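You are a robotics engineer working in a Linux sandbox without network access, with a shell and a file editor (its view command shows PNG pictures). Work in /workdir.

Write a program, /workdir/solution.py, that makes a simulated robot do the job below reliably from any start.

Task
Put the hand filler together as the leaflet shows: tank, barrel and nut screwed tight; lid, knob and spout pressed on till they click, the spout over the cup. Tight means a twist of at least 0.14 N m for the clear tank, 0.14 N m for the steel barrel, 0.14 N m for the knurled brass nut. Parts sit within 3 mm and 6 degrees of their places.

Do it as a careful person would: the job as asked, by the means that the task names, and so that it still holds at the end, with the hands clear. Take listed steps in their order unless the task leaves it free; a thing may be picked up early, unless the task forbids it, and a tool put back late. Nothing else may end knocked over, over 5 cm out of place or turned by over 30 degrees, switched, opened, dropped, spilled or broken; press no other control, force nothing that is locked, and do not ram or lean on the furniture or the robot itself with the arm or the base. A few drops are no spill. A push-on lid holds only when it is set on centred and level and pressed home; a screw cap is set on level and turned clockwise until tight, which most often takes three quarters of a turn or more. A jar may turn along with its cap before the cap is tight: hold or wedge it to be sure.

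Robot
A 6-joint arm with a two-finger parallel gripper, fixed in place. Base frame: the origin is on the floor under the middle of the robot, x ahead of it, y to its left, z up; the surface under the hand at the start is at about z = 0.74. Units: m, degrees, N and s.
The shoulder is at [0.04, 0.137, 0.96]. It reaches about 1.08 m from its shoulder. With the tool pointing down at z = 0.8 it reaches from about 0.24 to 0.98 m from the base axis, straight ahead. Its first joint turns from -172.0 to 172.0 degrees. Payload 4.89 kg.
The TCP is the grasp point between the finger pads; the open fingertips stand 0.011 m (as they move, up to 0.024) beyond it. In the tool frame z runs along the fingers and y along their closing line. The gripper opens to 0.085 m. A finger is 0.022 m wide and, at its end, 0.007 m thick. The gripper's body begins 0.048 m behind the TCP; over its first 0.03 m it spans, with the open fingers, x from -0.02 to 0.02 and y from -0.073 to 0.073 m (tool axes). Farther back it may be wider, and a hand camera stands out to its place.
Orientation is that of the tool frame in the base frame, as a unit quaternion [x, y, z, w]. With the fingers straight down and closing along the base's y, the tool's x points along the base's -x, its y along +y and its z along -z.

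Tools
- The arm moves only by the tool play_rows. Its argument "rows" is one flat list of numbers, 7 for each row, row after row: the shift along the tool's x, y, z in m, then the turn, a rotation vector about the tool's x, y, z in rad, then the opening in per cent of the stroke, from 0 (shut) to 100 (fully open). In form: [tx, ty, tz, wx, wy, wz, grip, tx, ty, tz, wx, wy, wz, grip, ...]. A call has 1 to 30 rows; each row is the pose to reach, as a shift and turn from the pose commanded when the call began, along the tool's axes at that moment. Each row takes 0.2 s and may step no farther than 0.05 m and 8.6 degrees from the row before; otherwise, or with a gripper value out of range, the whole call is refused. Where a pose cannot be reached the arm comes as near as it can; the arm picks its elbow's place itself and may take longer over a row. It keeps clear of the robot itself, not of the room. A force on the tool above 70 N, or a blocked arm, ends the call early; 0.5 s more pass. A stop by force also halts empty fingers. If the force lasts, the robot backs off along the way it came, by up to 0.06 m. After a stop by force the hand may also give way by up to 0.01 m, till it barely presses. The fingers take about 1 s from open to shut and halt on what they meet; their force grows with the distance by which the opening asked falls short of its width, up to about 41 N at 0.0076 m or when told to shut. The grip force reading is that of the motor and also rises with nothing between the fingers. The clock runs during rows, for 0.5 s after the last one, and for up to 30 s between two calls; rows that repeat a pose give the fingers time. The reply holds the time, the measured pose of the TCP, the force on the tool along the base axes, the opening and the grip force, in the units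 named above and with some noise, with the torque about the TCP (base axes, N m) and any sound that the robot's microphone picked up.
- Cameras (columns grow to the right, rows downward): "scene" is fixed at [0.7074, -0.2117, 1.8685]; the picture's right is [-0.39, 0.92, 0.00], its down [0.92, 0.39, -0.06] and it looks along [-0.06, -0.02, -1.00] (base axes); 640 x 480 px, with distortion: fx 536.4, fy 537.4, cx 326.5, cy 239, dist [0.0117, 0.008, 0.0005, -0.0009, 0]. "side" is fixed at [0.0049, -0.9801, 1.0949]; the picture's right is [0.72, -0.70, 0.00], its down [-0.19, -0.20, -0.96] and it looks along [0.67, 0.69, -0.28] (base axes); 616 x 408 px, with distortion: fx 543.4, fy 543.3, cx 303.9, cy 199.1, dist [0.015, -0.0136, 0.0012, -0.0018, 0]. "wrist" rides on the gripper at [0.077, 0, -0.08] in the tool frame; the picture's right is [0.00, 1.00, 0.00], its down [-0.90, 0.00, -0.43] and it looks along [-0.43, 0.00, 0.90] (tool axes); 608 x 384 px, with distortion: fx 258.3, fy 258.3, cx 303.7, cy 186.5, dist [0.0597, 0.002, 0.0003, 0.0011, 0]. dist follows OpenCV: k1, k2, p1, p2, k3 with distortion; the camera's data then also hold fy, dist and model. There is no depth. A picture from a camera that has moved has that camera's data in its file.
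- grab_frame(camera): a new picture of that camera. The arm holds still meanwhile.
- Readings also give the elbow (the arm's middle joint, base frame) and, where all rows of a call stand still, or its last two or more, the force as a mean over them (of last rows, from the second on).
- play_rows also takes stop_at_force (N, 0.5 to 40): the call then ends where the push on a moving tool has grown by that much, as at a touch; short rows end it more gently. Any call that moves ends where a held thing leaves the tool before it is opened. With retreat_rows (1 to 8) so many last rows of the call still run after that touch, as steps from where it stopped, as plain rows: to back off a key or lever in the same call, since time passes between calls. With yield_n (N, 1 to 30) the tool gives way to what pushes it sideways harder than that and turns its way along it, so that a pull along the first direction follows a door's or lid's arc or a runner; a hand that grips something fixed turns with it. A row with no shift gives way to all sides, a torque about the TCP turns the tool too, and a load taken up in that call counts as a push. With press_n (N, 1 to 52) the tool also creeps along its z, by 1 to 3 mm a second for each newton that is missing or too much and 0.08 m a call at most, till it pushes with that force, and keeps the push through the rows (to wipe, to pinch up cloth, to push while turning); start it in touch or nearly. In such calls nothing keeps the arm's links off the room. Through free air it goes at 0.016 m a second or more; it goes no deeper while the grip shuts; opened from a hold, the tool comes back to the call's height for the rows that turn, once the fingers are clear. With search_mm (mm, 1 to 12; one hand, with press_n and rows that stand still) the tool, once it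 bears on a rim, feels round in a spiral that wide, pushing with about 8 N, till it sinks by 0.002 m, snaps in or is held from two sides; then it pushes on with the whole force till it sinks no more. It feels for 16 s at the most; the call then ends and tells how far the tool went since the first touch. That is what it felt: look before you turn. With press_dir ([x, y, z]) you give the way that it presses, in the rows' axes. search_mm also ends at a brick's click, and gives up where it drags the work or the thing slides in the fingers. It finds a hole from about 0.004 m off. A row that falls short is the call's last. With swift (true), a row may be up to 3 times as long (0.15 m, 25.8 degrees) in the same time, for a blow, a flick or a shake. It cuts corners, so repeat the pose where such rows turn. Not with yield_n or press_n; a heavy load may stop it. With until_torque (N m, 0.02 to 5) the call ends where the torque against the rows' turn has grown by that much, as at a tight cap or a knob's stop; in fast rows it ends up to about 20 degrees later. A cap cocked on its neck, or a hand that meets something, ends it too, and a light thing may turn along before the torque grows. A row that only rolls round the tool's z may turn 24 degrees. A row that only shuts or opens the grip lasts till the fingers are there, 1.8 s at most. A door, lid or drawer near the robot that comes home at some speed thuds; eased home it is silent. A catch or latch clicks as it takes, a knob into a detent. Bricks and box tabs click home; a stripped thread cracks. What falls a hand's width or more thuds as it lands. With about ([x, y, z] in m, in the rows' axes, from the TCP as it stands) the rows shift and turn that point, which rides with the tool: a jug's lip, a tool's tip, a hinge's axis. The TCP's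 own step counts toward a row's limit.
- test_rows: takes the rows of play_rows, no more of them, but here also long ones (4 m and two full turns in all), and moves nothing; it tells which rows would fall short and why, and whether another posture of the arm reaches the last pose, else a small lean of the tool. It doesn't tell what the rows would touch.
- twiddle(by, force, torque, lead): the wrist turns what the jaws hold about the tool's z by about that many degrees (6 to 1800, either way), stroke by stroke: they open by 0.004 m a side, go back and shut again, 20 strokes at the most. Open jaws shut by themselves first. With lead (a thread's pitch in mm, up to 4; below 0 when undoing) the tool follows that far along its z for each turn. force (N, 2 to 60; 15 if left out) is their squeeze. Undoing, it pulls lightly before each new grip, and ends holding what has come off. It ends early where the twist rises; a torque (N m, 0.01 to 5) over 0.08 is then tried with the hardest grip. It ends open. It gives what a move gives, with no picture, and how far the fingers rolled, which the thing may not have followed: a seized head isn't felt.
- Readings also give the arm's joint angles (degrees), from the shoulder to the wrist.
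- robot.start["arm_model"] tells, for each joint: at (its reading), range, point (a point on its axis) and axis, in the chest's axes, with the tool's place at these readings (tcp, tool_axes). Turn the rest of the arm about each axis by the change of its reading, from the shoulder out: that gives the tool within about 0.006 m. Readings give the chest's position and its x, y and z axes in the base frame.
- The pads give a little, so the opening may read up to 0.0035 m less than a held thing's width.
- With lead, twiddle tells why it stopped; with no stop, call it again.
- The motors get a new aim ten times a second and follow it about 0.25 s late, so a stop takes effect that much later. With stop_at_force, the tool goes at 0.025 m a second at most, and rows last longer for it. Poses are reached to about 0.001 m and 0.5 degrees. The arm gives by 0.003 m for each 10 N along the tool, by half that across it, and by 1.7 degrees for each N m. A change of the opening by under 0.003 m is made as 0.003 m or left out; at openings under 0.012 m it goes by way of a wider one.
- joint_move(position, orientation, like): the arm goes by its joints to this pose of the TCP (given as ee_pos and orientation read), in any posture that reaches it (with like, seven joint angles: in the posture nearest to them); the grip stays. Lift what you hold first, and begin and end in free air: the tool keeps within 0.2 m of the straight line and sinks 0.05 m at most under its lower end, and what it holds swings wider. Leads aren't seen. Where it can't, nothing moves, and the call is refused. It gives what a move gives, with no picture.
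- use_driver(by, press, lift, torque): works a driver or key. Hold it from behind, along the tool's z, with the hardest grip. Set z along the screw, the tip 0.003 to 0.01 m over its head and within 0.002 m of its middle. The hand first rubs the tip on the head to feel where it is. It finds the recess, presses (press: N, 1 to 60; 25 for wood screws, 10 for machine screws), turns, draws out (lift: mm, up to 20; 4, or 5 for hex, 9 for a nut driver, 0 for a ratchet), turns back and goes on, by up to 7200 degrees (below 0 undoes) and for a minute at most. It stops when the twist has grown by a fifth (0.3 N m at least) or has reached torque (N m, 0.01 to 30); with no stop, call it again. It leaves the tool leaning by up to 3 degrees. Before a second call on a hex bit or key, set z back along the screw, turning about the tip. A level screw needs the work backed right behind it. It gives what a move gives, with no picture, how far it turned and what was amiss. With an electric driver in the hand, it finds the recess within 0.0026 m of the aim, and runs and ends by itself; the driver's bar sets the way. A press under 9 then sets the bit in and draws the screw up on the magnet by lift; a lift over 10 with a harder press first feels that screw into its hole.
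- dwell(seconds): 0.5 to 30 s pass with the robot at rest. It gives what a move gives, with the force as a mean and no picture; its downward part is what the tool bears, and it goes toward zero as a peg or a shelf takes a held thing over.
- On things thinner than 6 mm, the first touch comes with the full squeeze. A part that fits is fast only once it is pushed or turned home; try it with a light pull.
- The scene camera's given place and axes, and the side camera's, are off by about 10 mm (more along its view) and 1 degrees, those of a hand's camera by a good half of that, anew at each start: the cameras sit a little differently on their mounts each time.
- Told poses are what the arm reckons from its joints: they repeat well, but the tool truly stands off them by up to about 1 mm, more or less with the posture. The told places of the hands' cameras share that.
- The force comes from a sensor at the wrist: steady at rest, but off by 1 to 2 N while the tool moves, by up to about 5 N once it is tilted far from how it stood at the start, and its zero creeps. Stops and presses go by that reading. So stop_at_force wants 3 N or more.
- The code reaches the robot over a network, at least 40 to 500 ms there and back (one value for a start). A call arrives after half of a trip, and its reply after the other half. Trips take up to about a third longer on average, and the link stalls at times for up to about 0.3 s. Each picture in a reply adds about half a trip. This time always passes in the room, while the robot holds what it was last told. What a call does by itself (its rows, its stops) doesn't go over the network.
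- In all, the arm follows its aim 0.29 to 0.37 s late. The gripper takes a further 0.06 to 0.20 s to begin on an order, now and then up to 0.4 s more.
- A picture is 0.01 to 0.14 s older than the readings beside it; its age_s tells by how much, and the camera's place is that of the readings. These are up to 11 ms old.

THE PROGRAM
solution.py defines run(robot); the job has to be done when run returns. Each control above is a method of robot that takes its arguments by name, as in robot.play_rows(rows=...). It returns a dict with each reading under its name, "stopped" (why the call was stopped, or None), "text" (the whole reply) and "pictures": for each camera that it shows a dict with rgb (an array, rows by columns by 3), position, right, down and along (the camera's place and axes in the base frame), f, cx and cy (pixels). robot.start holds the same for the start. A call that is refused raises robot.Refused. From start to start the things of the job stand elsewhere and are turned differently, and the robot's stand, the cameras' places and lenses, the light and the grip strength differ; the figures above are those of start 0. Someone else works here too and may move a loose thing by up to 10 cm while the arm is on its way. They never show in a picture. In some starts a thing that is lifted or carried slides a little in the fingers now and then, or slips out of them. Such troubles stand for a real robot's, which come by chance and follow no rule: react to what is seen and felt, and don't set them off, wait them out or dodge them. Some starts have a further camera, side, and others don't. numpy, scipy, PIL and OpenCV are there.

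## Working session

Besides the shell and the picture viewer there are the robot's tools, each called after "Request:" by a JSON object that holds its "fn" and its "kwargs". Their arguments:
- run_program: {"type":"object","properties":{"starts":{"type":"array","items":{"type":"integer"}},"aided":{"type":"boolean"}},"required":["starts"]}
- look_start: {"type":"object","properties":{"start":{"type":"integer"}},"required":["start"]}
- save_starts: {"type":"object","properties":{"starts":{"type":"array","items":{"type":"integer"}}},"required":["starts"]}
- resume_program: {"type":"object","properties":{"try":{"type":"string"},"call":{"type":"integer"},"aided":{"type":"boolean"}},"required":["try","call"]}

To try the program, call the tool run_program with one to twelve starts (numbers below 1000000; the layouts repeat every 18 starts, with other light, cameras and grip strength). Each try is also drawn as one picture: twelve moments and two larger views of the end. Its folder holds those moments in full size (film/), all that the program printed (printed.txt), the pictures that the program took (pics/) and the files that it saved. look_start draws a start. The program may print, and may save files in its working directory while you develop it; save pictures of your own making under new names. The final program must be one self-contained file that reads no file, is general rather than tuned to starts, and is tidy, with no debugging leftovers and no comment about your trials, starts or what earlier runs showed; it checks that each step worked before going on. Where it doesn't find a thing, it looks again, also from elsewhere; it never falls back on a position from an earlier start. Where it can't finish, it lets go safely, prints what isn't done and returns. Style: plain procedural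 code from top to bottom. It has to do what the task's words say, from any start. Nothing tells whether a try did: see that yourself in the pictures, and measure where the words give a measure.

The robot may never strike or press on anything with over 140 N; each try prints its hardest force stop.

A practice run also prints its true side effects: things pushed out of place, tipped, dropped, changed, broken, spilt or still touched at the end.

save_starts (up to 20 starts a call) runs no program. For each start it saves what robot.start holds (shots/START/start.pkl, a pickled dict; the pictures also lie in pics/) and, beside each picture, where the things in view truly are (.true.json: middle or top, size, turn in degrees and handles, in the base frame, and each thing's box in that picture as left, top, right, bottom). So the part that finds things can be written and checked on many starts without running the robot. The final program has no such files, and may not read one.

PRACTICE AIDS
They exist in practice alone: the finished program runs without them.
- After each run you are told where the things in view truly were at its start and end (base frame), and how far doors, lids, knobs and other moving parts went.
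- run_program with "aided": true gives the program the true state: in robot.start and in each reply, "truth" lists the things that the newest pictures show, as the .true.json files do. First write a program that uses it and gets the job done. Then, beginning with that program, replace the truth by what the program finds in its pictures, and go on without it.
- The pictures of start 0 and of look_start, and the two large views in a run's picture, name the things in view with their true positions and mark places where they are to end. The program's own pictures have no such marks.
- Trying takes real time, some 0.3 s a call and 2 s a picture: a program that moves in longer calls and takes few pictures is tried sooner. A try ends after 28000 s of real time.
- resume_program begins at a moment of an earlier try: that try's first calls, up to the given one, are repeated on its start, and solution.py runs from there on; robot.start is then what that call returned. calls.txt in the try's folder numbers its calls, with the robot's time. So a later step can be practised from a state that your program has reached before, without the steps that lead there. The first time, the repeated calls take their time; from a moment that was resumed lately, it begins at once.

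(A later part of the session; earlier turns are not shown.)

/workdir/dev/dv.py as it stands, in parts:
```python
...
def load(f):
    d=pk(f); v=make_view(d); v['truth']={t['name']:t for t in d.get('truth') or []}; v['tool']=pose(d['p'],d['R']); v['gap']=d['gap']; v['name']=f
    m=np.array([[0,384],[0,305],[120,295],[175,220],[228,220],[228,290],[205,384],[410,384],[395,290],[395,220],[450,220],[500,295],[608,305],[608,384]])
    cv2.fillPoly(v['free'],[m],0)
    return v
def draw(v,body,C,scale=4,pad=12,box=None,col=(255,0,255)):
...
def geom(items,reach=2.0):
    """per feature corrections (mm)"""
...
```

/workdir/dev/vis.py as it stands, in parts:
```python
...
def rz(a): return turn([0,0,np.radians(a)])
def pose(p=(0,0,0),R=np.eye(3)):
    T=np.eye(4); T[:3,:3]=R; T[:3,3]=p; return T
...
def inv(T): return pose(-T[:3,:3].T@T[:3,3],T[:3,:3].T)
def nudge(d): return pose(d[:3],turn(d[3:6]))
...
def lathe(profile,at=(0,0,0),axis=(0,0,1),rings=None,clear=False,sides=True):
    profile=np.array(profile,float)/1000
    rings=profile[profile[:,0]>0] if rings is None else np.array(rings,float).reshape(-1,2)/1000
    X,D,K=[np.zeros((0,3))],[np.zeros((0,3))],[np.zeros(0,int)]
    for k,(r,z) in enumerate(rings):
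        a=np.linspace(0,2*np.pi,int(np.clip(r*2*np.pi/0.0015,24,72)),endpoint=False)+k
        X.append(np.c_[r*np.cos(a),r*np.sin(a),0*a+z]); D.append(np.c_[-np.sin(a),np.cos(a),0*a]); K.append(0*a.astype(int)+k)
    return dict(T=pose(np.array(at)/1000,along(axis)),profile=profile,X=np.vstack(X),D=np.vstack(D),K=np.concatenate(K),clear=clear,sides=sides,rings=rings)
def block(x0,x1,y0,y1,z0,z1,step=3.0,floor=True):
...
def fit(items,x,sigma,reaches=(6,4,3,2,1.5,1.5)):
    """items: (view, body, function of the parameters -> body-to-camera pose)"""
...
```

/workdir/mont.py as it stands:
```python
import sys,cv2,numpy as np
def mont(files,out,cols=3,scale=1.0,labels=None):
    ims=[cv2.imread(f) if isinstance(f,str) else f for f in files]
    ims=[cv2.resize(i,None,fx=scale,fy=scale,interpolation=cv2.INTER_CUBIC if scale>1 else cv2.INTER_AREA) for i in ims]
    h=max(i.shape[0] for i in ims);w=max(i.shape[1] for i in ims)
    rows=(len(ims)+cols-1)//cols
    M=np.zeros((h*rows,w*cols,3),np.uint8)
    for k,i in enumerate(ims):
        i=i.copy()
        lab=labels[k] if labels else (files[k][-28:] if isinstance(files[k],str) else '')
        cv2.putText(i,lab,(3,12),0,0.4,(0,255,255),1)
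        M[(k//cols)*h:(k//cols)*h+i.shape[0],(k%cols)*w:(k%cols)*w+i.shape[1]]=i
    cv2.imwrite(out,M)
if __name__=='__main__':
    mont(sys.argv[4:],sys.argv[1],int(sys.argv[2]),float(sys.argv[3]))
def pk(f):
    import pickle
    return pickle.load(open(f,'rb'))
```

Request:
{"fn": "run_program", "kwargs": {"starts": [36,37,38,39,42,43], "aided": true}}

```text
start 36: the program ran to its end; ended at 149 s after 75 calls; force stops 0; side effects: none; picture: runs/007_start36/film.png
truly, at the start (base frame, m): filler foot middle [0.623, -0.283, 0.766], turned 134.0 degrees; yellow valve middle [0.535, 0.077, 0.749], turned 103.0 degrees; blue valve middle [0.597, -0.68, 0.755], turned 59.0 degrees; green strainer middle [0.771, -0.007, 0.776], turned -118.0 degrees; brass spring middle [0.835, -0.656, 0.765], turned 125.0 degrees; piston middle [0.782, -0.611, 0.789], turned -89.0 degrees; red stop ring middle [0.724, -0.499, 0.752], turned 24.0 degrees; orange drip cup middle [0.65, -0.05, 0.764], turned -21.0 degrees; clear tank middle [0.801, 0.116, 0.772], turned 137.0 degrees; black tank lid middle [0.652, 0.054, 0.759], turned -176.0 degrees; steel barrel middle [0.77, -0.575, 0.762], turned -69.0 degrees; knurled brass nut middle [0.499, -0.505, 0.748], turned 86.0 degrees; black palm knob middle [0.531, -0.721, 0.751], turned 30.0 degrees; white spout middle [0.687, -0.693, 0.756], turned -30.0 degrees
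truly, at the end (base frame, m): filler foot middle [0.623, -0.283, 0.766], turned 134.0 degrees; yellow valve middle [0.535, 0.077, 0.749], turned 103.0 degrees; blue valve middle [0.597, -0.68, 0.755], turned 59.0 degrees; green strainer middle [0.771, -0.007, 0.776], turned -118.0 degrees; brass spring middle [0.835, -0.656, 0.765], turned 125.0 degrees; piston middle [0.782, -0.611, 0.789], turned -89.0 degrees; red stop ring middle [0.724, -0.499, 0.752], turned 24.0 degrees; orange drip cup middle [0.65, -0.05, 0.764], turned -21.0 degrees; clear tank middle [0.801, 0.116, 0.772], turned 137.0 degrees; black tank lid middle [0.652, 0.054, 0.759], turned -176.0 degrees; steel barrel middle [0.77, -0.575, 0.762], turned -69.0 degrees; knurled brass nut middle [0.499, -0.505, 0.748], turned 86.0 degrees; black palm knob middle [0.531, -0.721, 0.751], turned 30.0 degrees; white spout middle [0.687, -0.693, 0.756], turned -30.0 degrees; filler fittings board middle [0.697, -0.613, 0.755], turned -89.0 degrees

start 37: the program ran to its end; ended at 137 s after 75 calls; force stops 0; side effects: none; picture: runs/007_start37/film.png
truly, at the start (base frame, m): filler foot middle [0.305, 0.541, 0.766], turned 73.0 degrees; yellow valve middle [0.073, 0.425, 0.749], turned 112.0 degrees; blue valve middle [0.579, 0.424, 0.749], turned 87.0 degrees; green strainer middle [0.073, 0.684, 0.776], turned -42.0 degrees; brass spring middle [0.632, 0.577, 0.761], turned -126.0 degrees; piston middle [0.625, 0.668, 0.789], turned 0.0 degrees; red stop ring middle [0.512, 0.536, 0.752], turned 88.0 degrees; orange drip cup middle [0.104, 0.582, 0.764], turned -122.0 degrees; clear tank middle [-0.011, 0.768, 0.766], turned -92.0 degrees; black tank lid middle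 [0.015, 0.555, 0.759], turned 74.0 degrees; steel barrel middle [0.691, 0.696, 0.762], turned 169.0 degrees; knurled brass nut middle [0.648, 0.499, 0.754], turned 135.0 degrees; black palm knob middle [0.681, 0.371, 0.751], turned -110.0 degrees; white spout middle [0.748, 0.795, 0.75], turned 54.0 degrees; filler parts board middle [0.015, 0.583, 0.749], turned 0.0 degrees
truly, at the end (base frame, m): filler foot middle [0.305, 0.541, 0.766], turned 73.0 degrees; yellow valve middle [0.073, 0.425, 0.749], turned 112.0 degrees; blue valve middle [0.579, 0.424, 0.749], turned 87.0 degrees; green strainer middle [0.073, 0.684, 0.776], turned -42.0 degrees; brass spring middle [0.632, 0.577, 0.761], turned -126.0 degrees; piston middle [0.625, 0.668, 0.789], turned 0.0 degrees; red stop ring middle [0.512, 0.536, 0.752], turned 88.0 degrees; orange drip cup middle [0.104, 0.582, 0.764], turned -122.0 degrees; clear tank middle [-0.011, 0.768, 0.766], turned -92.0 degrees; black tank lid middle [0.015, 0.555, 0.759], turned 74.0 degrees; steel barrel middle [0.691, 0.696, 0.762], turned 169.0 degrees; knurled brass nut middle [0.648, 0.499, 0.754], turned 135.0 degrees; black palm knob middle [0.681, 0.371, 0.751], turned -110.0 degrees; white spout middle [0.748, 0.795, 0.75], turned 54.0 degrees; filler fittings board middle [0.625, 0.583, 0.755], turned 0.0 degrees

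start 38: the program ran to its end; ended at 148 s after 75 calls; force stops 0; side effects: none; picture: runs/007_start38/film.png
truly, at the start (base frame, m): filler foot middle [0.633, 0.504, 0.766], turned 88.0 degrees; yellow valve middle [0.385, 0.594, 0.755], turned 83.0 degrees; blue valve middle [0.684, 0.25, 0.755], turned -10.0 degrees; green strainer middle [0.532, 0.727, 0.776], turned 121.0 degrees; brass spring middle [0.968, 0.159, 0.755], turned 19.0 degrees; piston middle [0.887, 0.328, 0.789], turned -54.0 degrees; red stop ring middle [0.797, 0.247, 0.752], turned 4.0 degrees; orange drip cup middle [0.399, 0.872, 0.758], turned 135.0 degrees; clear tank middle [0.46, 0.809, 0.772], turned 33.0 degrees; black tank lid middle [0.423, 0.638, 0.759], turned 139.0 degrees; steel barrel middle [0.733, 0.335, 0.763], turned -156.0 degrees; knurled brass nut middle [0.722, 0.213, 0.754], turned -156.0 degrees; black palm knob middle [0.852, 0.044, 0.751], turned 21.0 degrees; white spout middle [0.903, 0.262, 0.756], turned 65.0 degrees
truly, at the end (base frame, m): filler foot middle [0.633, 0.504, 0.766], turned 88.0 degrees; yellow valve middle [0.385, 0.594, 0.755], turned 83.0 degrees; blue valve middle [0.684, 0.25, 0.755], turned -10.0 degrees; green strainer middle [0.532, 0.727, 0.776], turned 121.0 degrees; brass spring middle [0.968, 0.159, 0.755], turned 19.0 degrees; piston middle [0.887, 0.328, 0.789], turned -54.0 degrees; red stop ring middle [0.797, 0.247, 0.752], turned 4.0 degrees; orange drip cup middle [0.399, 0.872, 0.758], turned 135.0 degrees; clear tank middle [0.46, 0.809, 0.772], turned 33.0 degrees; black tank lid middle [0.423, 0.638, 0.759], turned 139.0 degrees; steel barrel middle [0.733, 0.335, 0.763], turned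 -156.0 degrees; knurled brass nut middle [0.722, 0.213, 0.754], turned -156.0 degrees; black palm knob middle [0.852, 0.044, 0.751], turned 21.0 degrees; white spout middle [0.903, 0.262, 0.756], turned 65.0 degrees; filler fittings board middle [0.818, 0.278, 0.755], turned -54.0 degrees

start 39: the program ran to its end; ended at 164 s after 75 calls; force stops 0; side effects: none; picture: runs/007_start39/film.png
truly, at the start (base frame, m): filler foot middle [0.384, 0.563, 0.766], turned 107.0 degrees; yellow valve middle [0.098, 0.443, 0.753], turned -80.0 degrees; blue valve middle [0.565, 0.413, 0.749], turned 75.0 degrees; green strainer middle [0.055, 0.633, 0.776], turned -67.0 degrees; brass spring middle [0.562, 0.581, 0.761], turned -114.0 degrees; piston middle [0.673, 0.677, 0.789], turned -2.0 degrees; red stop ring middle [0.825, 0.659, 0.746], turned -35.0 degrees; orange drip cup middle [-0.031, 0.594, 0.764], turned -97.0 degrees; clear tank middle [0.022, 0.741, 0.766], turned -99.0 degrees; black tank lid middle [-0.001, 0.516, 0.759], turned 41.0 degrees; steel barrel middle [0.623, 0.698, 0.763], turned -73.0 degrees; knurled brass nut middle [0.65, 0.488, 0.754], turned 113.0 degrees; black palm knob middle [0.558, 0.34, 0.751], turned -38.0 degrees; white spout middle [0.755, 0.593, 0.756], turned -105.0 degrees
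truly, at the end (base frame, m): filler foot middle [0.384, 0.563, 0.766], turned 107.0 degrees; yellow valve middle [0.098, 0.443, 0.753], turned -80.0 degrees; blue valve middle [0.565, 0.413, 0.749], turned 75.0 degrees; green strainer middle [0.055, 0.633, 0.776], turned -67.0 degrees; brass spring middle [0.562, 0.581, 0.761], turned -114.0 degrees; piston middle [0.673, 0.677, 0.789], turned -2.0 degrees; red stop ring middle [0.825, 0.659, 0.746], turned -35.0 degrees; orange drip cup middle [-0.031, 0.594, 0.764], turned -97.0 degrees; clear tank middle [0.022, 0.741, 0.766], turned -99.0 degrees; black tank lid middle [-0.001, 0.516, 0.759], turned 41.0 degrees; steel barrel middle [0.623, 0.698, 0.763], turned -73.0 degrees; knurled brass nut middle [0.65, 0.488, 0.754], turned 113.0 degrees; black palm knob middle [0.558, 0.34, 0.751], turned -38.0 degrees; white spout middle [0.755, 0.593, 0.756], turned -105.0 degrees; filler fittings board middle [0.671, 0.592, 0.755], turned -2.0 degrees

start 42: the program ran to its end; ended at 129 s after 75 calls; force stops 0; side effects: none; picture: runs/007_start42/film.png
truly, at the start (base frame, m): filler foot middle [0.346, 0.666, 0.766], turned 88.0 degrees; yellow valve middle [0.145, 0.476, 0.749], turned 75.0 degrees; blue valve middle [0.627, 0.507, 0.755], turned 104.0 degrees; green strainer middle [0.159, 0.713, 0.776], turned -154.0 degrees; brass spring middle [0.77, 0.573, 0.754], turned 91.0 degrees; piston middle [0.675, 0.718, 0.789], turned 0.0 degrees; red stop ring middle [0.627, 0.59, 0.752], turned -42.0 degrees; orange drip cup middle [0.213, 0.636, 0.758], turned -67.0 degrees; clear tank middle [0.044, 0.709, 0.772], turned -92.0 degrees; black tank lid middle [0.034,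 0.596, 0.759], turned -23.0 degrees; steel barrel middle [0.673, 0.641, 0.762], turned -27.0 degrees; knurled brass nut middle [0.7, 0.45, 0.748], turned 24.0 degrees; black palm knob middle [0.538, 0.45, 0.751], turned 94.0 degrees; white spout middle [0.731, 0.616, 0.756], turned -84.0 degrees
truly, at the end (base frame, m): filler foot middle [0.346, 0.666, 0.766], turned 88.0 degrees; yellow valve middle [0.145, 0.476, 0.749], turned 75.0 degrees; blue valve middle [0.627, 0.507, 0.755], turned 104.0 degrees; green strainer middle [0.159, 0.713, 0.776], turned -154.0 degrees; brass spring middle [0.77, 0.573, 0.754], turned 91.0 degrees; piston middle [0.675, 0.718, 0.789], turned 0.0 degrees; red stop ring middle [0.627, 0.59, 0.752], turned -42.0 degrees; orange drip cup middle [0.213, 0.636, 0.758], turned -67.0 degrees; clear tank middle [0.044, 0.709, 0.772], turned -92.0 degrees; black tank lid middle [0.034, 0.596, 0.759], turned -23.0 degrees; steel barrel middle [0.673, 0.641, 0.762], turned -27.0 degrees; knurled brass nut middle [0.7, 0.45, 0.748], turned 24.0 degrees; black palm knob middle [0.538, 0.45, 0.751], turned 94.0 degrees; white spout middle [0.731, 0.616, 0.756], turned -84.0 degrees; filler fittings board middle [0.675, 0.633, 0.755], turned 0.0 degrees

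start 43: the program ran to its end; ended at 160 s after 75 calls; force stops 0; side effects: none; picture: runs/007_start43/film.png
truly, at the start (base frame, m): filler foot middle [0.699, -0.339, 0.766], turned -8.0 degrees; yellow valve middle [0.597, -0.205, 0.749], turned 112.0 degrees; blue valve middle [0.574, -0.712, 0.755], turned 72.0 degrees; green strainer middle [0.666, -0.078, 0.776], turned -133.0 degrees; brass spring middle [0.741, -0.589, 0.755], turned -3.0 degrees; piston middle [0.741, -0.7, 0.789], turned -101.0 degrees; red stop ring middle [0.675, -0.652, 0.752], turned 9.0 degrees; orange drip cup middle [0.805, -0.212, 0.758], turned -2.0 degrees; clear tank middle [0.709, 0.074, 0.772], turned -106.0 degrees; black tank lid middle [0.622, 0.005, 0.759], turned 42.0 degrees; steel barrel middle [0.84, -0.683, 0.756], turned -110.0 degrees; knurled brass nut middle [0.562, -0.556, 0.755], turned 120.0 degrees; black palm knob middle [0.529, -0.754, 0.757], turned -159.0 degrees; white spout middle [0.625, -0.769, 0.758], turned -94.0 degrees; filler parts board middle [0.667, -0.027, 0.749], turned -85.0 degrees
truly, at the end (base frame, m): filler foot middle [0.699, -0.339, 0.766], turned -8.0 degrees; yellow valve middle [0.597, -0.205, 0.749], turned 112.0 degrees; blue valve middle [0.574, -0.712, 0.755], turned 72.0 degrees; green strainer middle [0.666, -0.078, 0.776], turned -133.0 degrees; brass spring middle [0.741, -0.589, 0.755], turned -3.0 degrees; piston middle [0.741, -0.7, 0.789], turned -101.0 degrees; red stop ring middle [0.675, -0.652, 0.752], turned 9.0 degrees; orange drip cup middle [0.805, -0.212, 0.758], turned -2.0 degrees; clear tank middle [0.709, 0.074, 0.772], turned -106.0 degrees; black tank lid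 middle [0.622, 0.005, 0.759], turned 42.0 degrees; steel barrel middle [0.84, -0.683, 0.756], turned -110.0 degrees; knurled brass nut middle [0.562, -0.556, 0.755], turned 120.0 degrees; black palm knob middle [0.529, -0.754, 0.757], turned -159.0 degrees; white spout middle [0.625, -0.769, 0.758], turned -94.0 degrees; filler fittings board middle [0.657, -0.683, 0.755], turned -101.0 degrees
```

Request:
{"fn": "run_program", "kwargs": {"starts": [40,41,44,45,47,48,49,50,51,52,53], "aided": true}}

```text
start 40: the program ran to its end; ended at 139 s after 75 calls; force stops 0; side effects: none; picture: runs/008_start40/film.png
truly, at the start (base frame, m): filler foot middle [0.642, -0.316, 0.766], turned 175.0 degrees; yellow valve middle [0.513, 0.159, 0.755], turned 27.0 degrees; blue valve middle [0.406, -0.559, 0.749], turned -69.0 degrees; green strainer middle [0.741, 0.045, 0.776], turned -49.0 degrees; brass spring middle [0.699, -0.673, 0.761], turned -122.0 degrees; piston middle [0.724, -0.57, 0.789], turned -91.0 degrees; red stop ring middle [0.683, -0.623, 0.752], turned -108.0 degrees; orange drip cup middle [0.594, -0.114, 0.758], turned 173.0 degrees; clear tank middle [0.705, 0.131, 0.772], turned -133.0 degrees; black tank lid middle [0.572, 0.127, 0.759], turned -78.0 degrees; steel barrel middle [0.68, -0.462, 0.762], turned 160.0 degrees; knurled brass nut middle [0.345, -0.542, 0.748], turned 140.0 degrees; black palm knob middle [0.474, -0.714, 0.751], turned 42.0 degrees; white spout middle [0.572, -0.572, 0.756], turned 137.0 degrees; filler parts board middle [0.623, 0.076, 0.749], turned -78.0 degrees; hand filler leaflet middle [0.92, -0.214, 0.873], turned -94.0 degrees
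truly, at the end (base frame, m): filler foot middle [0.642, -0.316, 0.766], turned 175.0 degrees; yellow valve middle [0.513, 0.159, 0.755], turned 27.0 degrees; blue valve middle [0.406, -0.559, 0.749], turned -69.0 degrees; green strainer middle [0.741, 0.045, 0.776], turned -49.0 degrees; brass spring middle [0.699, -0.673, 0.761], turned -122.0 degrees; piston middle [0.724, -0.57, 0.789], turned -91.0 degrees; red stop ring middle [0.683, -0.623, 0.752], turned -108.0 degrees; orange drip cup middle [0.594, -0.114, 0.758], turned 173.0 degrees; clear tank middle [0.705, 0.131, 0.772], turned -133.0 degrees; black tank lid middle [0.572, 0.127, 0.759], turned -78.0 degrees; steel barrel middle [0.68, -0.462, 0.762], turned 160.0 degrees; knurled brass nut middle [0.345, -0.542, 0.748], turned 140.0 degrees; black palm knob middle [0.474, -0.714, 0.751], turned 42.0 degrees; white spout middle [0.572, -0.572, 0.756], turned 137.0 degrees; filler fittings board middle [0.639, -0.568, 0.755], turned -91.0 degrees

start 41: the program ran to its end; ended at 138 s after 75 calls; force stops 0; side effects: none; picture: runs/008_start41/film.png
truly, at the start (base frame, m): filler foot middle [0.658, -0.262, 0.766], turned 174.0 degrees; yellow valve middle [0.531, 0.112, 0.755], turned 153.0 degrees; blue valve middle [0.513, -0.52, 0.755], turned 31.0 degrees; green strainer middle [0.688, 0.013, 0.776], turned -67.0 degrees; brass spring middle [0.612, -0.526, 0.761], turned -70.0 degrees; piston middle [0.718, -0.575, 0.789], turned -90.0 degrees; red stop ring middle [0.647, -0.661, 0.752], turned -11.0 degrees; orange drip cup middle [0.612, -0.066, 0.764], turned 144.0 degrees; clear tank middle [0.701, 0.111, 0.788], turned -87.0 degrees; black tank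 lid middle [0.602, 0.064, 0.759], turned -72.0 degrees; steel barrel middle [0.831, -0.527, 0.756], turned 3.0 degrees; knurled brass nut middle [0.525, -0.583, 0.754], turned 83.0 degrees; black palm knob middle [0.418, -0.444, 0.751], turned 107.0 degrees; white spout middle [0.748, -0.642, 0.756], turned -81.0 degrees
truly, at the end (base frame, m): filler foot middle [0.658, -0.262, 0.766], turned 174.0 degrees; yellow valve middle [0.531, 0.112, 0.755], turned 153.0 degrees; blue valve middle [0.513, -0.52, 0.755], turned 31.0 degrees; green strainer middle [0.688, 0.013, 0.776], turned -67.0 degrees; brass spring middle [0.612, -0.526, 0.761], turned -70.0 degrees; piston middle [0.718, -0.575, 0.789], turned -90.0 degrees; red stop ring middle [0.647, -0.661, 0.752], turned -11.0 degrees; orange drip cup middle [0.612, -0.066, 0.764], turned 144.0 degrees; clear tank middle [0.701, 0.111, 0.788], turned -87.0 degrees; black tank lid middle [0.602, 0.064, 0.759], turned -72.0 degrees; steel barrel middle [0.831, -0.527, 0.756], turned 3.0 degrees; knurled brass nut middle [0.525, -0.583, 0.754], turned 83.0 degrees; black palm knob middle [0.418, -0.444, 0.751], turned 107.0 degrees; white spout middle [0.748, -0.642, 0.756], turned -81.0 degrees; filler fittings board middle [0.633, -0.575, 0.755], turned -90.0 degrees

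start 44: the program ran to its end; ended at 154 s after 75 calls; force stops 0; side effects: none; picture: runs/008_start44/film.png
truly, at the start (base frame, m): filler foot middle [0.575, -0.184, 0.766], turned -159.0 degrees; yellow valve middle [0.506, 0.164, 0.755], turned -125.0 degrees; blue valve middle [0.545, -0.379, 0.749], turned -27.0 degrees; green strainer middle [0.693, 0.066, 0.776], turned 148.0 degrees; brass spring middle [0.569, -0.536, 0.761], turned 90.0 degrees; piston middle [0.718, -0.525, 0.789], turned -90.0 degrees; red stop ring middle [0.603, -0.672, 0.746], turned 82.0 degrees; orange drip cup middle [0.584, 0.084, 0.764], turned 157.0 degrees; clear tank middle [0.732, 0.372, 0.766], turned -107.0 degrees; black tank lid middle [0.586, 0.165, 0.759], turned -67.0 degrees; steel barrel middle [0.634, -0.507, 0.762], turned 165.0 degrees; knurled brass nut middle [0.429, -0.41, 0.748], turned -38.0 degrees; black palm knob middle [0.476, -0.577, 0.751], turned -92.0 degrees; white spout middle [0.747, -0.442, 0.756], turned -87.0 degrees
truly, at the end (base frame, m): filler foot middle [0.575, -0.184, 0.766], turned -159.0 degrees; yellow valve middle [0.506, 0.164, 0.755], turned -125.0 degrees; blue valve middle [0.545, -0.379, 0.749], turned -27.0 degrees; green strainer middle [0.693, 0.066, 0.776], turned 148.0 degrees; brass spring middle [0.569, -0.536, 0.761], turned 90.0 degrees; piston middle [0.718, -0.525, 0.789], turned -90.0 degrees; red stop ring middle [0.603, -0.672, 0.746], turned 82.0 degrees; orange drip cup middle [0.584, 0.084, 0.764], turned 157.0 degrees; clear tank middle [0.732, 0.372, 0.766], turned -107.0 degrees; black tank lid middle [0.586, 0.165, 0.759], turned -67.0 degrees; steel barrel middle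 [0.634, -0.507, 0.762], turned 165.0 degrees; knurled brass nut middle [0.429, -0.41, 0.748], turned -38.0 degrees; black palm knob middle [0.476, -0.577, 0.751], turned -92.0 degrees; white spout middle [0.747, -0.442, 0.756], turned -87.0 degrees; filler fittings board middle [0.633, -0.525, 0.755], turned -90.0 degrees

start 45: the program ran to its end; ended at 134 s after 75 calls; force stops 0; side effects: none; picture: runs/008_start45/film.png
truly, at the start (base frame, m): filler foot middle [0.632, -0.306, 0.766], turned 19.0 degrees; yellow valve middle [0.51, -0.158, 0.749], turned 93.0 degrees; blue valve middle [0.479, -0.746, 0.749], turned 137.0 degrees; green strainer middle [0.692, -0.04, 0.776], turned 60.0 degrees; brass spring middle [0.711, -0.465, 0.748], turned -3.0 degrees; piston middle [0.718, -0.625, 0.789], turned -90.0 degrees; red stop ring middle [0.656, -0.708, 0.752], turned 128.0 degrees; orange drip cup middle [0.618, -0.091, 0.764], turned 25.0 degrees; clear tank middle [0.72, 0.097, 0.772], turned -56.0 degrees; black tank lid middle [0.6, 0.021, 0.759], turned -5.0 degrees; steel barrel middle [0.739, -0.558, 0.762], turned -123.0 degrees; knurled brass nut middle [0.553, -0.598, 0.754], turned -63.0 degrees; black palm knob middle [0.415, -0.63, 0.751], turned -146.0 degrees; white spout middle [0.768, -0.73, 0.755], turned -21.0 degrees
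truly, at the end (base frame, m): filler foot middle [0.632, -0.306, 0.766], turned 19.0 degrees; yellow valve middle [0.51, -0.158, 0.749], turned 93.0 degrees; blue valve middle [0.479, -0.746, 0.749], turned 137.0 degrees; green strainer middle [0.692, -0.04, 0.776], turned 60.0 degrees; brass spring middle [0.711, -0.465, 0.748], turned -3.0 degrees; piston middle [0.718, -0.625, 0.789], turned -90.0 degrees; red stop ring middle [0.656, -0.708, 0.752], turned 128.0 degrees; orange drip cup middle [0.618, -0.091, 0.764], turned 25.0 degrees; clear tank middle [0.72, 0.097, 0.772], turned -56.0 degrees; black tank lid middle [0.6, 0.021, 0.759], turned -5.0 degrees; steel barrel middle [0.739, -0.558, 0.762], turned -123.0 degrees; knurled brass nut middle [0.553, -0.598, 0.754], turned -63.0 degrees; black palm knob middle [0.415, -0.63, 0.751], turned -146.0 degrees; white spout middle [0.768, -0.73, 0.755], turned -21.0 degrees; filler fittings board middle [0.633, -0.625, 0.755], turned -90.0 degrees

start 47: the program ran to its end; ended at 136 s after 75 calls; force stops 0; side effects: none; picture: runs/008_start47/film.png
truly, at the start (base frame, m): filler foot middle [0.733, -0.309, 0.766], turned -92.0 degrees; yellow valve middle [0.583, -0.133, 0.755], turned -56.0 degrees; blue valve middle [0.61, -0.599, 0.755], turned -82.0 degrees; green strainer middle [0.744, -0.122, 0.776], turned 22.0 degrees; brass spring middle [0.696, -0.559, 0.761], turned -176.0 degrees; piston middle [0.786, -0.608, 0.789], turned -89.0 degrees; red stop ring middle [0.774, -0.551, 0.752], turned -177.0 degrees; orange drip cup middle [0.792, -0.023, 0.764], turned 87.0 degrees; clear tank middle [0.646, -0.112, 0.772], turned -113.0 degrees; black tank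 lid middle [0.657, 0.005, 0.759], turned 44.0 degrees; steel barrel middle [0.653, -0.593, 0.762], turned 99.0 degrees; knurled brass nut middle [0.498, -0.519, 0.748], turned 17.0 degrees; black palm knob middle [0.41, -0.568, 0.751], turned -30.0 degrees; white spout middle [0.679, -0.686, 0.756], turned 128.0 degrees; filler parts board middle [0.673, -0.017, 0.749], turned -91.0 degrees
truly, at the end (base frame, m): filler foot middle [0.733, -0.309, 0.766], turned -92.0 degrees; yellow valve middle [0.583, -0.133, 0.755], turned -56.0 degrees; blue valve middle [0.61, -0.599, 0.755], turned -82.0 degrees; green strainer middle [0.744, -0.122, 0.776], turned 22.0 degrees; brass spring middle [0.696, -0.559, 0.761], turned -176.0 degrees; piston middle [0.786, -0.608, 0.789], turned -89.0 degrees; red stop ring middle [0.774, -0.551, 0.752], turned -177.0 degrees; orange drip cup middle [0.792, -0.023, 0.764], turned 87.0 degrees; clear tank middle [0.646, -0.112, 0.772], turned -113.0 degrees; black tank lid middle [0.657, 0.005, 0.759], turned 44.0 degrees; steel barrel middle [0.653, -0.593, 0.762], turned 99.0 degrees; knurled brass nut middle [0.498, -0.519, 0.748], turned 17.0 degrees; black palm knob middle [0.41, -0.568, 0.751], turned -30.0 degrees; white spout middle [0.679, -0.686, 0.756], turned 128.0 degrees; filler fittings board middle [0.701, -0.609, 0.755], turned -89.0 degrees

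start 48: the program ran to its end; ended at 145 s after 75 calls; force stops 0; side effects: none; picture: runs/008_start48/film.png
truly, at the start (base frame, m): filler foot middle [0.603, -0.198, 0.766], turned -73.0 degrees; yellow valve middle [0.481, 0.019, 0.755], turned 178.0 degrees; blue valve middle [0.359, -0.545, 0.749], turned 17.0 degrees; green strainer middle [0.656, -0.002, 0.776], turned -146.0 degrees; brass spring middle [0.752, -0.486, 0.762], turned -18.0 degrees; piston middle [0.718, -0.475, 0.789], turned -90.0 degrees; red stop ring middle [0.762, -0.33, 0.746], turned -112.0 degrees; orange drip cup middle [0.585, 0.11, 0.764], turned -77.0 degrees; clear tank middle [0.812, 0.074, 0.765], turned -6.0 degrees; black tank lid middle [0.584, 0.18, 0.759], turned -102.0 degrees; steel barrel middle [0.743, -0.388, 0.761], turned -145.0 degrees; knurled brass nut middle [0.529, -0.451, 0.754], turned 125.0 degrees; black palm knob middle [0.529, -0.578, 0.757], turned 162.0 degrees; white spout middle [0.627, -0.541, 0.756], turned 7.0 degrees; filler fittings board middle [0.633, -0.475, 0.755], turned -90.0 degrees; hand filler leaflet middle [0.913, -0.149, 0.873], turned -93.0 degrees
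truly, at the end (base frame, m): filler foot middle [0.603, -0.198, 0.766], turned -73.0 degrees; yellow valve middle [0.481, 0.019, 0.755], turned 178.0 degrees; blue valve middle [0.359, -0.545, 0.749], turned 17.0 degrees; green strainer middle [0.656, -0.002, 0.776], turned -146.0 degrees; brass spring middle [0.752, -0.486, 0.762], turned -18.0 degrees; piston middle [0.718, -0.475, 0.789], turned -90.0 degrees; red stop ring middle [0.762, -0.33, 0.746], turned -112.0 degrees; orange drip cup middle [0.585, 0.11, 0.764], turned -77.0 degrees; clear tank middle [0.812, 0.074, 0.765], turned -6.0 degrees; black tank lid middle [0.584, 0.18, 0.759], turned -102.0 degrees; steel barrel middle [0.743, -0.388, 0.761], turned -145.0 degrees; knurled brass nut middle [0.529, -0.451, 0.754], turned 125.0 degrees; black palm knob middle [0.529, -0.578, 0.757], turned 162.0 degrees; white spout middle [0.627, -0.541, 0.756], turned 7.0 degrees; filler fittings board middle [0.633, -0.475, 0.755], turned -90.0 degrees

start 49: the program ran to its end; ended at 155 s after 75 calls; force stops 0; side effects: none; picture: runs/008_start49/film.png
truly, at the start (base frame, m): filler foot middle [0.697, 0.271, 0.766], turned -58.0 degrees; yellow valve middle [0.349, 0.47, 0.755], turned -43.0 degrees; blue valve middle [0.957, -0.094, 0.755], turned -132.0 degrees; green strainer middle [0.633, 0.477, 0.776], turned -21.0 degrees; brass spring middle [0.969, 0.054, 0.761], turned 18.0 degrees; piston middle [0.985, 0.101, 0.789], turned -45.0 degrees; red stop ring middle [0.846, 0.065, 0.752], turned 109.0 degrees; orange drip cup middle [0.529, 0.479, 0.764], turned 108.0 degrees; clear tank middle [0.6, 0.592, 0.766], turned 39.0 degrees; black tank lid middle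 [0.435, 0.465, 0.759], turned 140.0 degrees; steel barrel middle [0.976, -0.028, 0.762], turned 125.0 degrees; knurled brass nut middle [0.781, -0.181, 0.748], turned 21.0 degrees; black palm knob middle [0.907, -0.054, 0.757], turned -101.0 degrees; white spout middle [1.058, 0.004, 0.756], turned -42.0 degrees
truly, at the end (base frame, m): filler foot middle [0.697, 0.271, 0.766], turned -58.0 degrees; yellow valve middle [0.349, 0.47, 0.755], turned -43.0 degrees; blue valve middle [0.957, -0.094, 0.755], turned -132.0 degrees; green strainer middle [0.633, 0.477, 0.776], turned -21.0 degrees; brass spring middle [0.969, 0.054, 0.761], turned 18.0 degrees; piston middle [0.985, 0.101, 0.789], turned -45.0 degrees; red stop ring middle [0.846, 0.065, 0.752], turned 109.0 degrees; orange drip cup middle [0.529, 0.479, 0.764], turned 108.0 degrees; clear tank middle [0.6, 0.592, 0.766], turned 39.0 degrees; black tank lid middle [0.435, 0.465, 0.759], turned 140.0 degrees; steel barrel middle [0.976, -0.028, 0.762], turned 125.0 degrees; knurled brass nut middle [0.781, -0.181, 0.748], turned 21.0 degrees; black palm knob middle [0.907, -0.054, 0.757], turned -101.0 degrees; white spout middle [1.058, 0.004, 0.756], turned -42.0 degrees; filler fittings board middle [0.925, 0.041, 0.755], turned -45.0 degrees

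start 50: the program ran to its end; ended at 130 s after 75 calls; force stops 0; side effects: none; picture: runs/008_start50/film.png
truly, at the start (base frame, m): filler foot middle [0.726, -0.274, 0.766], turned 179.0 degrees; yellow valve middle [0.608, -0.025, 0.755], turned 173.0 degrees; blue valve middle [0.617, -0.478, 0.753], turned 89.0 degrees; green strainer middle [0.792, -0.012, 0.776], turned -67.0 degrees; brass spring middle [0.783, -0.67, 0.761], turned -69.0 degrees; piston middle [0.827, -0.567, 0.789], turned -89.0 degrees; red stop ring middle [0.722, -0.518, 0.752], turned 178.0 degrees; orange drip cup middle [0.683, 0.041, 0.764], turned -119.0 degrees; clear tank middle [0.779, 0.101, 0.772], turned 66.0 degrees; black tank lid middle [0.701, 0.129, 0.759], turned 138.0 degrees; steel barrel middle [0.832, -0.455, 0.762], turned 82.0 degrees; knurled brass nut middle [0.657, -0.571, 0.754], turned -89.0 degrees; black palm knob middle [0.52, -0.425, 0.751], turned -133.0 degrees; white spout middle [0.693, -0.665, 0.756], turned -176.0 degrees; filler parts board middle [0.722, 0.045, 0.749], turned -108.0 degrees
truly, at the end (base frame, m): filler foot middle [0.726, -0.274, 0.766], turned 179.0 degrees; yellow valve middle [0.608, -0.025, 0.755], turned 173.0 degrees; blue valve middle [0.617, -0.478, 0.753], turned 89.0 degrees; green strainer middle [0.792, -0.012, 0.776], turned -67.0 degrees; brass spring middle [0.783, -0.67, 0.761], turned -69.0 degrees; piston middle [0.827, -0.567, 0.789], turned -89.0 degrees; red stop ring middle [0.722, -0.518, 0.752], turned 178.0 degrees; orange drip cup middle [0.683, 0.041, 0.764], turned -119.0 degrees; clear tank middle [0.779, 0.101, 0.772], turned 66.0 degrees; black tank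 lid middle [0.701, 0.129, 0.759], turned 138.0 degrees; steel barrel middle [0.832, -0.455, 0.762], turned 82.0 degrees; knurled brass nut middle [0.657, -0.571, 0.754], turned -89.0 degrees; black palm knob middle [0.52, -0.425, 0.751], turned -133.0 degrees; white spout middle [0.693, -0.665, 0.756], turned -176.0 degrees; filler fittings board middle [0.742, -0.569, 0.755], turned -89.0 degrees

start 51: the program ran to its end; ended at 150 s after 75 calls; force stops 0; side effects: none; picture: runs/008_start51/film.png
truly, at the start (base frame, m): filler foot middle [0.636, -0.224, 0.766], turned -143.0 degrees; yellow valve middle [0.374, -0.045, 0.749], turned -129.0 degrees; blue valve middle [0.512, -0.613, 0.755], turned 156.0 degrees; green strainer middle [0.72, 0.077, 0.776], turned 100.0 degrees; brass spring middle [0.69, -0.524, 0.761], turned -23.0 degrees; piston middle [0.728, -0.519, 0.789], turned -95.0 degrees; red stop ring middle [0.571, -0.673, 0.746], turned 93.0 degrees; orange drip cup middle [0.628, -0.046, 0.758], turned -179.0 degrees; clear tank middle [0.737, 0.215, 0.773], turned -85.0 degrees; black tank lid middle [0.635, 0.143, 0.759], turned 18.0 degrees; steel barrel middle [0.696, -0.471, 0.762], turned -9.0 degrees; knurled brass nut middle [0.342, -0.429, 0.748], turned -9.0 degrees; black palm knob middle [0.535, -0.473, 0.757], turned -69.0 degrees; white spout middle [0.656, -0.613, 0.756], turned -155.0 degrees; filler parts board middle [0.642, 0.113, 0.749], turned -90.0 degrees
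truly, at the end (base frame, m): filler foot middle [0.636, -0.224, 0.766], turned -143.0 degrees; yellow valve middle [0.374, -0.045, 0.749], turned -129.0 degrees; blue valve middle [0.512, -0.613, 0.755], turned 156.0 degrees; green strainer middle [0.72, 0.077, 0.776], turned 100.0 degrees; brass spring middle [0.69, -0.524, 0.761], turned -23.0 degrees; piston middle [0.728, -0.519, 0.789], turned -95.0 degrees; red stop ring middle [0.571, -0.673, 0.746], turned 93.0 degrees; orange drip cup middle [0.628, -0.046, 0.758], turned -179.0 degrees; clear tank middle [0.737, 0.215, 0.773], turned -85.0 degrees; black tank lid middle [0.635, 0.143, 0.759], turned 18.0 degrees; steel barrel middle [0.696, -0.471, 0.762], turned -9.0 degrees; knurled brass nut middle [0.342, -0.429, 0.748], turned -9.0 degrees; black palm knob middle [0.535, -0.473, 0.757], turned -69.0 degrees; white spout middle [0.656, -0.613, 0.756], turned -155.0 degrees; filler fittings board middle [0.643, -0.511, 0.755], turned -95.0 degrees

start 52: the program ran to its end; ended at 142 s after 75 calls; force stops 0; side effects: none; picture: runs/008_start52/film.png
truly, at the start (base frame, m): filler foot middle [0.404, 0.584, 0.766], turned -95.0 degrees; yellow valve middle [0.047, 0.463, 0.755], turned 154.0 degrees; blue valve middle [0.667, 0.426, 0.749], turned -39.0 degrees; green strainer middle [0.119, 0.682, 0.776], turned 96.0 degrees; brass spring middle [0.588, 0.524, 0.761], turned 166.0 degrees; piston middle [0.675, 0.668, 0.789], turned 0.0 degrees; red stop ring middle [0.65, 0.63, 0.752], turned -71.0 degrees; orange drip cup middle [0.172, 0.593, 0.764], turned 79.0 degrees; clear tank middle [-0.029, 0.654, 0.772], turned -21.0 degrees; black tank lid middle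 [0.001, 0.529, 0.759], turned 67.0 degrees; steel barrel middle [0.762, 0.551, 0.762], turned -138.0 degrees; knurled brass nut middle [0.646, 0.508, 0.754], turned -123.0 degrees; black palm knob middle [0.528, 0.493, 0.751], turned 105.0 degrees; white spout middle [0.755, 0.642, 0.768], turned 0.0 degrees
truly, at the end (base frame, m): filler foot middle [0.404, 0.584, 0.766], turned -95.0 degrees; yellow valve middle [0.047, 0.463, 0.755], turned 154.0 degrees; blue valve middle [0.667, 0.426, 0.749], turned -39.0 degrees; green strainer middle [0.119, 0.682, 0.776], turned 96.0 degrees; brass spring middle [0.588, 0.524, 0.761], turned 166.0 degrees; piston middle [0.675, 0.668, 0.789], turned 0.0 degrees; red stop ring middle [0.65, 0.63, 0.752], turned -71.0 degrees; orange drip cup middle [0.172, 0.593, 0.764], turned 79.0 degrees; clear tank middle [-0.029, 0.654, 0.772], turned -21.0 degrees; black tank lid middle [0.001, 0.529, 0.759], turned 67.0 degrees; steel barrel middle [0.762, 0.551, 0.762], turned -138.0 degrees; knurled brass nut middle [0.646, 0.508, 0.754], turned -123.0 degrees; black palm knob middle [0.528, 0.493, 0.751], turned 105.0 degrees; white spout middle [0.755, 0.642, 0.768], turned 0.0 degrees; filler fittings board middle [0.675, 0.583, 0.755], turned 0.0 degrees; hand filler leaflet middle [0.384, 0.869, 0.873], turned -3.0 degrees

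start 53: the program ran to its end; ended at 133 s after 75 calls; force stops 0; side effects: none; picture: runs/008_start53/film.png
truly, at the start (base frame, m): filler foot middle [0.664, -0.302, 0.766], turned 21.0 degrees; yellow valve middle [0.577, -0.032, 0.755], turned 159.0 degrees; blue valve middle [0.563, -0.555, 0.755], turned 37.0 degrees; green strainer middle [0.741, -0.106, 0.776], turned -128.0 degrees; brass spring middle [0.73, -0.724, 0.754], turned -178.0 degrees; piston middle [0.768, -0.625, 0.789], turned -90.0 degrees; red stop ring middle [0.842, -0.632, 0.746], turned 88.0 degrees; orange drip cup middle [0.655, -0.079, 0.764], turned -178.0 degrees; clear tank middle [0.713, 0.031, 0.772], turned -113.0 degrees; black tank lid middle [0.62, 0.033, 0.759], turned 12.0 degrees; steel barrel middle [0.73, -0.469, 0.755], turned 80.0 degrees; knurled brass nut middle [0.488, -0.524, 0.748], turned -6.0 degrees; black palm knob middle [0.422, -0.639, 0.751], turned 53.0 degrees; white spout middle [0.798, -0.499, 0.755], turned 75.0 degrees
truly, at the end (base frame, m): filler foot middle [0.664, -0.302, 0.766], turned 21.0 degrees; yellow valve middle [0.577, -0.032, 0.755], turned 159.0 degrees; blue valve middle [0.563, -0.555, 0.755], turned 37.0 degrees; green strainer middle [0.741, -0.106, 0.776], turned -128.0 degrees; brass spring middle [0.73, -0.724, 0.754], turned -178.0 degrees; piston middle [0.768, -0.625, 0.789], turned -90.0 degrees; red stop ring middle [0.842, -0.632, 0.746], turned 88.0 degrees; orange drip cup middle [0.655, -0.079, 0.764], turned -178.0 degrees; clear tank middle [0.713, 0.031, 0.772], turned -113.0 degrees; black tank lid middle [0.62, 0.033, 0.759], turned 12.0 degrees; steel barrel middle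 [0.73, -0.469, 0.755], turned 80.0 degrees; knurled brass nut middle [0.488, -0.524, 0.748], turned -6.0 degrees; black palm knob middle [0.422, -0.639, 0.751], turned 53.0 degrees; white spout middle [0.798, -0.499, 0.755], turned 75.0 degrees; filler fittings board middle [0.683, -0.625, 0.755], turned -90.0 degrees
```

```bash
cd /workdir; cat runs/00[78]_*/printed.txt | head; df -h . | tail -1; du -sh runs
```

```text
/dev/vda        252G  2.3G   79G   3% /
841M	runs
```

```bash
cd /workdir
cat > t1.py <<'E'
from dev.dv import *
def port(x,r,h=10,b=5): return lathe([(r,0),(r,h),(b,h),(b,0)],at=(x,28,42),rings=[(r,h),(b,h),(r,0)])
FOOT=[block(-110,110,-70,70,0,12,floor=False),block(-100,100,3,53,12,42,floor=False),port(-72,13,b=5.3),port(0,10,b=5.3),port(72,9,b=5.7),lathe([(17.7,0),(17.7,0.01)],at=(72,-34,12),rings=[(17.7,0)],clear=True)]
items=[];cal={}
for d in sorted(glob.glob('runs/00[678]_*')):
    V=[load(f) for f in sorted(glob.glob(d+'/*foot.pkl'))+sorted(glob.glob(d+'/0[34]*.pkl'))]
    t=[v['truth']['filler foot'] for v in V if 'filler foot' in v['truth']][0]
    F=pose([*t['centre'][:2],0.74],rz(t['yaw']))
    def cf(v): return lambda x: nudge(x[:6])@inv(v['told'])@F@nudge([x[6],x[7],x[9],0,0,x[8]])
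    x,sc,cov=fit([(v,FOOT,cf(v)) for v in V],np.zeros(10),[.006]*3+[.01]*3+[.01,.01,.05,0.002],(12,10,8,6,4,3,2,2))
    print(d,np.round(x*1000,1),round(sc,2))
    items+=[(v,FOOT,cf(v)(x)) for v in V[:4]]; cal[d]=(nudge(x[:6]),F@nudge([x[6],x[7],x[9],0,0,x[8]]))
pickle.dump(cal,open('cal.pkl','wb'))
print(np.sqrt(np.diag(cov))*1000)
geom(items,2)
mont([draw(*i,900) for i in items[5:20:4]],'v/a.png',2)
E
python3 t1.py | grep -v "along z"
```

```text
runs/006_start10 [ 2.3 -3.2  2.  -3.6  3.3  3.6  0.6  0.   2.2 -1.9] 0.54
runs/007_start36 [ -5.5  -2.7 -12.4   1.6  -5.2   2.2  -0.7   0.2   2.1  -0.2] 0.5
runs/007_start37 [-8.1 -1.8  5.1  1.   5.9 -3.   0.3 -1.1  3.8 -1.1] 0.43
runs/007_start38 [ -1.7  -0.9   0.   -9.1 -12.6  -3.9  -0.2  -0.1  -2.8  -0.5] 0.54
runs/007_start39 [ 0.4 -1.9  7.   4.6 -0.4  0.9  0.6  0.2 -6.9 -1.2] 0.51
runs/007_start42 [-4.3 -1.9  1.4 -2.5 -9.7 -7.5  0.3 -0.1 -3.6 -0.5] 0.54
runs/007_start43 [  3.9  -5.4  -8.1 -12.7  -6.5   3.2   0.4  -0.4   3.5  -0.5] 0.54
runs/008_start40 [ 4.3  1.6 12.6 -0.3  7.5  2.8 -0.   0.6 11.2 -1.3] 0.5
runs/008_start41 [-4.  -2.4  8.2  2.8 -1.7  0.8  0.1 -0.7  7.8 -1.8] 0.49
runs/008_start44 [-3.6 -4.8 -6.2  2.6 -5.8 -4.5 -0.4  1.1 -7.6 -0.9] 0.5
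runs/008_start45 [ 1.3 -4.8 -7.1  3.5 -0.7  0.7  0.9 -0.8 -1.2 -1.7] 0.55
runs/008_start47 [ 2.5 -4.   5.5  3.  -6.3 -4.3  0.5 -0.6  6.6 -1.1] 0.43
runs/008_start48 [-2.4  1.6  5.7 -2.  -6.7  1.8 -0.8  0.7 -7.6 -1.2] 0.54
runs/008_start49 [-0.5  6.7  1.8 -1.5 -1.4 -7.1  0.2  0.6  6.2 -2.2] 0.5
runs/008_start50 [ -2.9   1.5  -0.1 -12.5  -5.8   1.5   0.5   0.8  -2.4  -1.3] 0.52
runs/008_start51 [  1.3  -1.1  -3.7  -8.9 -12.   -4.5  -0.2  -0.6   5.1  -1.5] 0.5
runs/008_start52 [-2.3  4.1 -6.2  2.   9.3  7.1  0.7 -0.7 -5.7 -1.3] 0.5
runs/008_start53 [ 0.2  2.4  6.8 10.   2.1  7.7  0.5 -0.5  2.1 -1.2] 0.51
[0.3551 0.5725 0.5696 1.6284 1.372  1.7959 0.1037 0.0763 2.1866 0.568 ]
   1 edge along x at [  0. -70.  12.] d(y,z) n 4891 w 0.51 d [0.06 0.26] sd [0.01 0.03]
   3 edge along x at [14.9 70.  12. ] d(y,z) n 3380 w 0.55 d [-0.01 -0.15] sd [0.01 0.05]
   6 edge along y at [-110.   -35.7   12. ] d(z,x) n 2105 w 0.49 d [0.14 0.09] sd [0.05 0.02]
   7 edge along y at [110.   0.  12.] d(z,x) n 1952 w 0.48 d [ 0.11 -0.01] sd [0.05 0.02]
   101 edge along x at [ 0.  3. 42.] d(y,z) n 4614 w 0.81 d [ 0.02 -0.2 ] sd [0.01 0.02]
   103 edge along x at [10.4 53.  42. ] d(y,z) n 4423 w 0.66 d [-0.01 -0.35] sd [0.01 0.02]
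   106 edge along y at [-100.    26.5   42. ] d(z,x) n 954 w 0.61 d [-0.49  0.02] sd [0.05 0.02]
   107 edge along y at [100.  28.  42.] d(z,x) n 971 w 0.64 d [-0.6   0.05] sd [0.05 0.02]
   200 ring [13. 10.] n 3589 w 0.42 d [-0.18  0.94] sd [0.01 0.02]
   201 ring [ 5.3 10. ] n 1592 w 0.61 d [0.14 0.38] sd [0.01 0.03]
   202 ring [13.  0.] n 1767 w 0.45 d [0.46 0.92] sd [0.02 0.06]
   250 side [13.  0.]-[13. 10.] n 942 w 0.15 d [-0.23  0.  ] sd [0.03 0.5 ]
   300 ring [10. 10.] n 2952 w 0.33 d [0.2  0.88] sd [0.01 0.04]
   301 ring [ 5.3 10. ] n 1728 w 0.61 d [0.14 0.18] sd [0.01 0.03]
   302 ring [10.  0.] n 1356 w 0.34 d [0.53 0.1 ] sd [0.03 0.08]
   350 side [10.  0.]-[10. 10.] n 888 w 0.17 d [-0.16  0.  ] sd [0.03 0.5 ]
   400 ring [ 9. 10.] n 2324 w 0.35 d [ 0.31 -0.59] sd [0.01 0.03]
   401 ring [ 5.7 10. ] n 1500 w 0.59 d [-0.18  0.33] sd [0.01 0.03]
   402 ring [9. 0.] n 1179 w 0.56 d [0.26 0.72] sd [0.02 0.05]
   450 side [9. 0.]-[ 9. 10.] n 831 w 0.16 d [ 0.17 -0.  ] sd [0.03 0.5 ]
   500 ring [17.7  0. ] n 4987 w 0.66 d [0.07 0.12] sd [0.01 0.02]
```

```bash
cd /workdir; cat > t2.py <<'E'
from dev.dv import *
cal=pickle.load(open('cal.pkl','rb'))
Ms=[]
for f in sorted(glob.glob('runs/00[78]_*/*.pkl'))[::3]:
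    d=pk(f); Ms.append(inv(pose(d['p'],d['R']))@pose(d['position'],np.c_[d['right'],d['down'],d['along']]))
Ms=np.array(Ms); np.set_printoptions(precision=5); print(Ms.mean(0),Ms.std(0))
M=Ms.mean(0); M[:3,:3]=Rot.from_matrix(M[:3,:3]).as_matrix()
PAD=[block(-11,11,42.6,49.6,-26.5,11,step=1),block(-11,11,-49.6,-42.6,-26.5,11,step=1)]
ims=[]
for d in sorted(cal):
    v=load(sorted(glob.glob(d+'/*foot.pkl'))[0]); v['free'][3:-3,3:-3]=1
    fs=sorted(glob.glob(d+'/*.pkl')); med=np.median([pk(f)['rgb'] for f in fs],axis=0)
    v['rgb']=(255*(med/255)**0.6).astype(np.uint8); v['img']=cv2.GaussianBlur(med.astype(np.float32),(0,0),0.6)
    cf=lambda x: cal[d][0]@inv(M)@nudge([*x,0,0,0])
    x,sc,cov=fit([(v,PAD,cf)],np.zeros(3),[.003]*3,(4,3,2,2))
    print(d,np.round(x*1000,2),round(sc,2),v['gap'])
    ims.append(draw(v,PAD,cf(x),3,box=(0,200,608,384)))
mont(ims[:3],'v/a.png',1)
E
python3 t2.py
```

```text
[[ 0.00003 -0.90267 -0.43035  0.07693]
 [ 1.       0.00002  0.00002 -0.     ]
 [-0.      -0.43034  0.90266 -0.0792 ]
 [ 0.       0.       0.       1.     ]] [[0.00124 0.00057 0.0012  0.00025]
 [0.00004 0.00125 0.0013  0.00019]
 [0.00131 0.0012  0.00057 0.00021]
 [0.      0.      0.      0.     ]]
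runs/006_start10 [-0.61 -0.25  0.71] 0.37 0.0851
runs/007_start36 [-0.33  0.11  0.07] 0.34 0.0851
runs/007_start37 [ 0.22  0.19 -0.21] 0.31 0.0851
runs/007_start38 [-0.25  0.36 -0.46] 0.36 0.0853
runs/007_start39 [-0.27 -0.05 -0.  ] 0.33 0.0853
runs/007_start42 [-0.46 -0.35 -0.24] 0.36 0.0853
runs/007_start43 [-0.41  0.05 -0.56] 0.35 0.0851
runs/008_start40 [-0.17  0.17  0.3 ] 0.34 0.0851
runs/008_start41 [-0.15  0.07  0.73] 0.32 0.0852
runs/008_start44 [-0.19  0.32  0.66] 0.34 0.0852
runs/008_start45 [-0.57  0.   -0.04] 0.36 0.0852
runs/008_start47 [-0.02 -0.4  -0.23] 0.28 0.085
runs/008_start48 [-0.22  0.3   0.39] 0.36 0.0851
runs/008_start49 [-0.23 -0.24  0.19] 0.39 0.0851
runs/008_start50 [-0.22 -0.22  0.12] 0.37 0.0852
runs/008_start51 [-0.18  0.18  0.86] 0.34 0.0851
runs/008_start52 [-0.57  0.08 -0.17] 0.38 0.0851
runs/008_start53 [-0.46  0.19 -0.2 ] 0.33 0.0853
```

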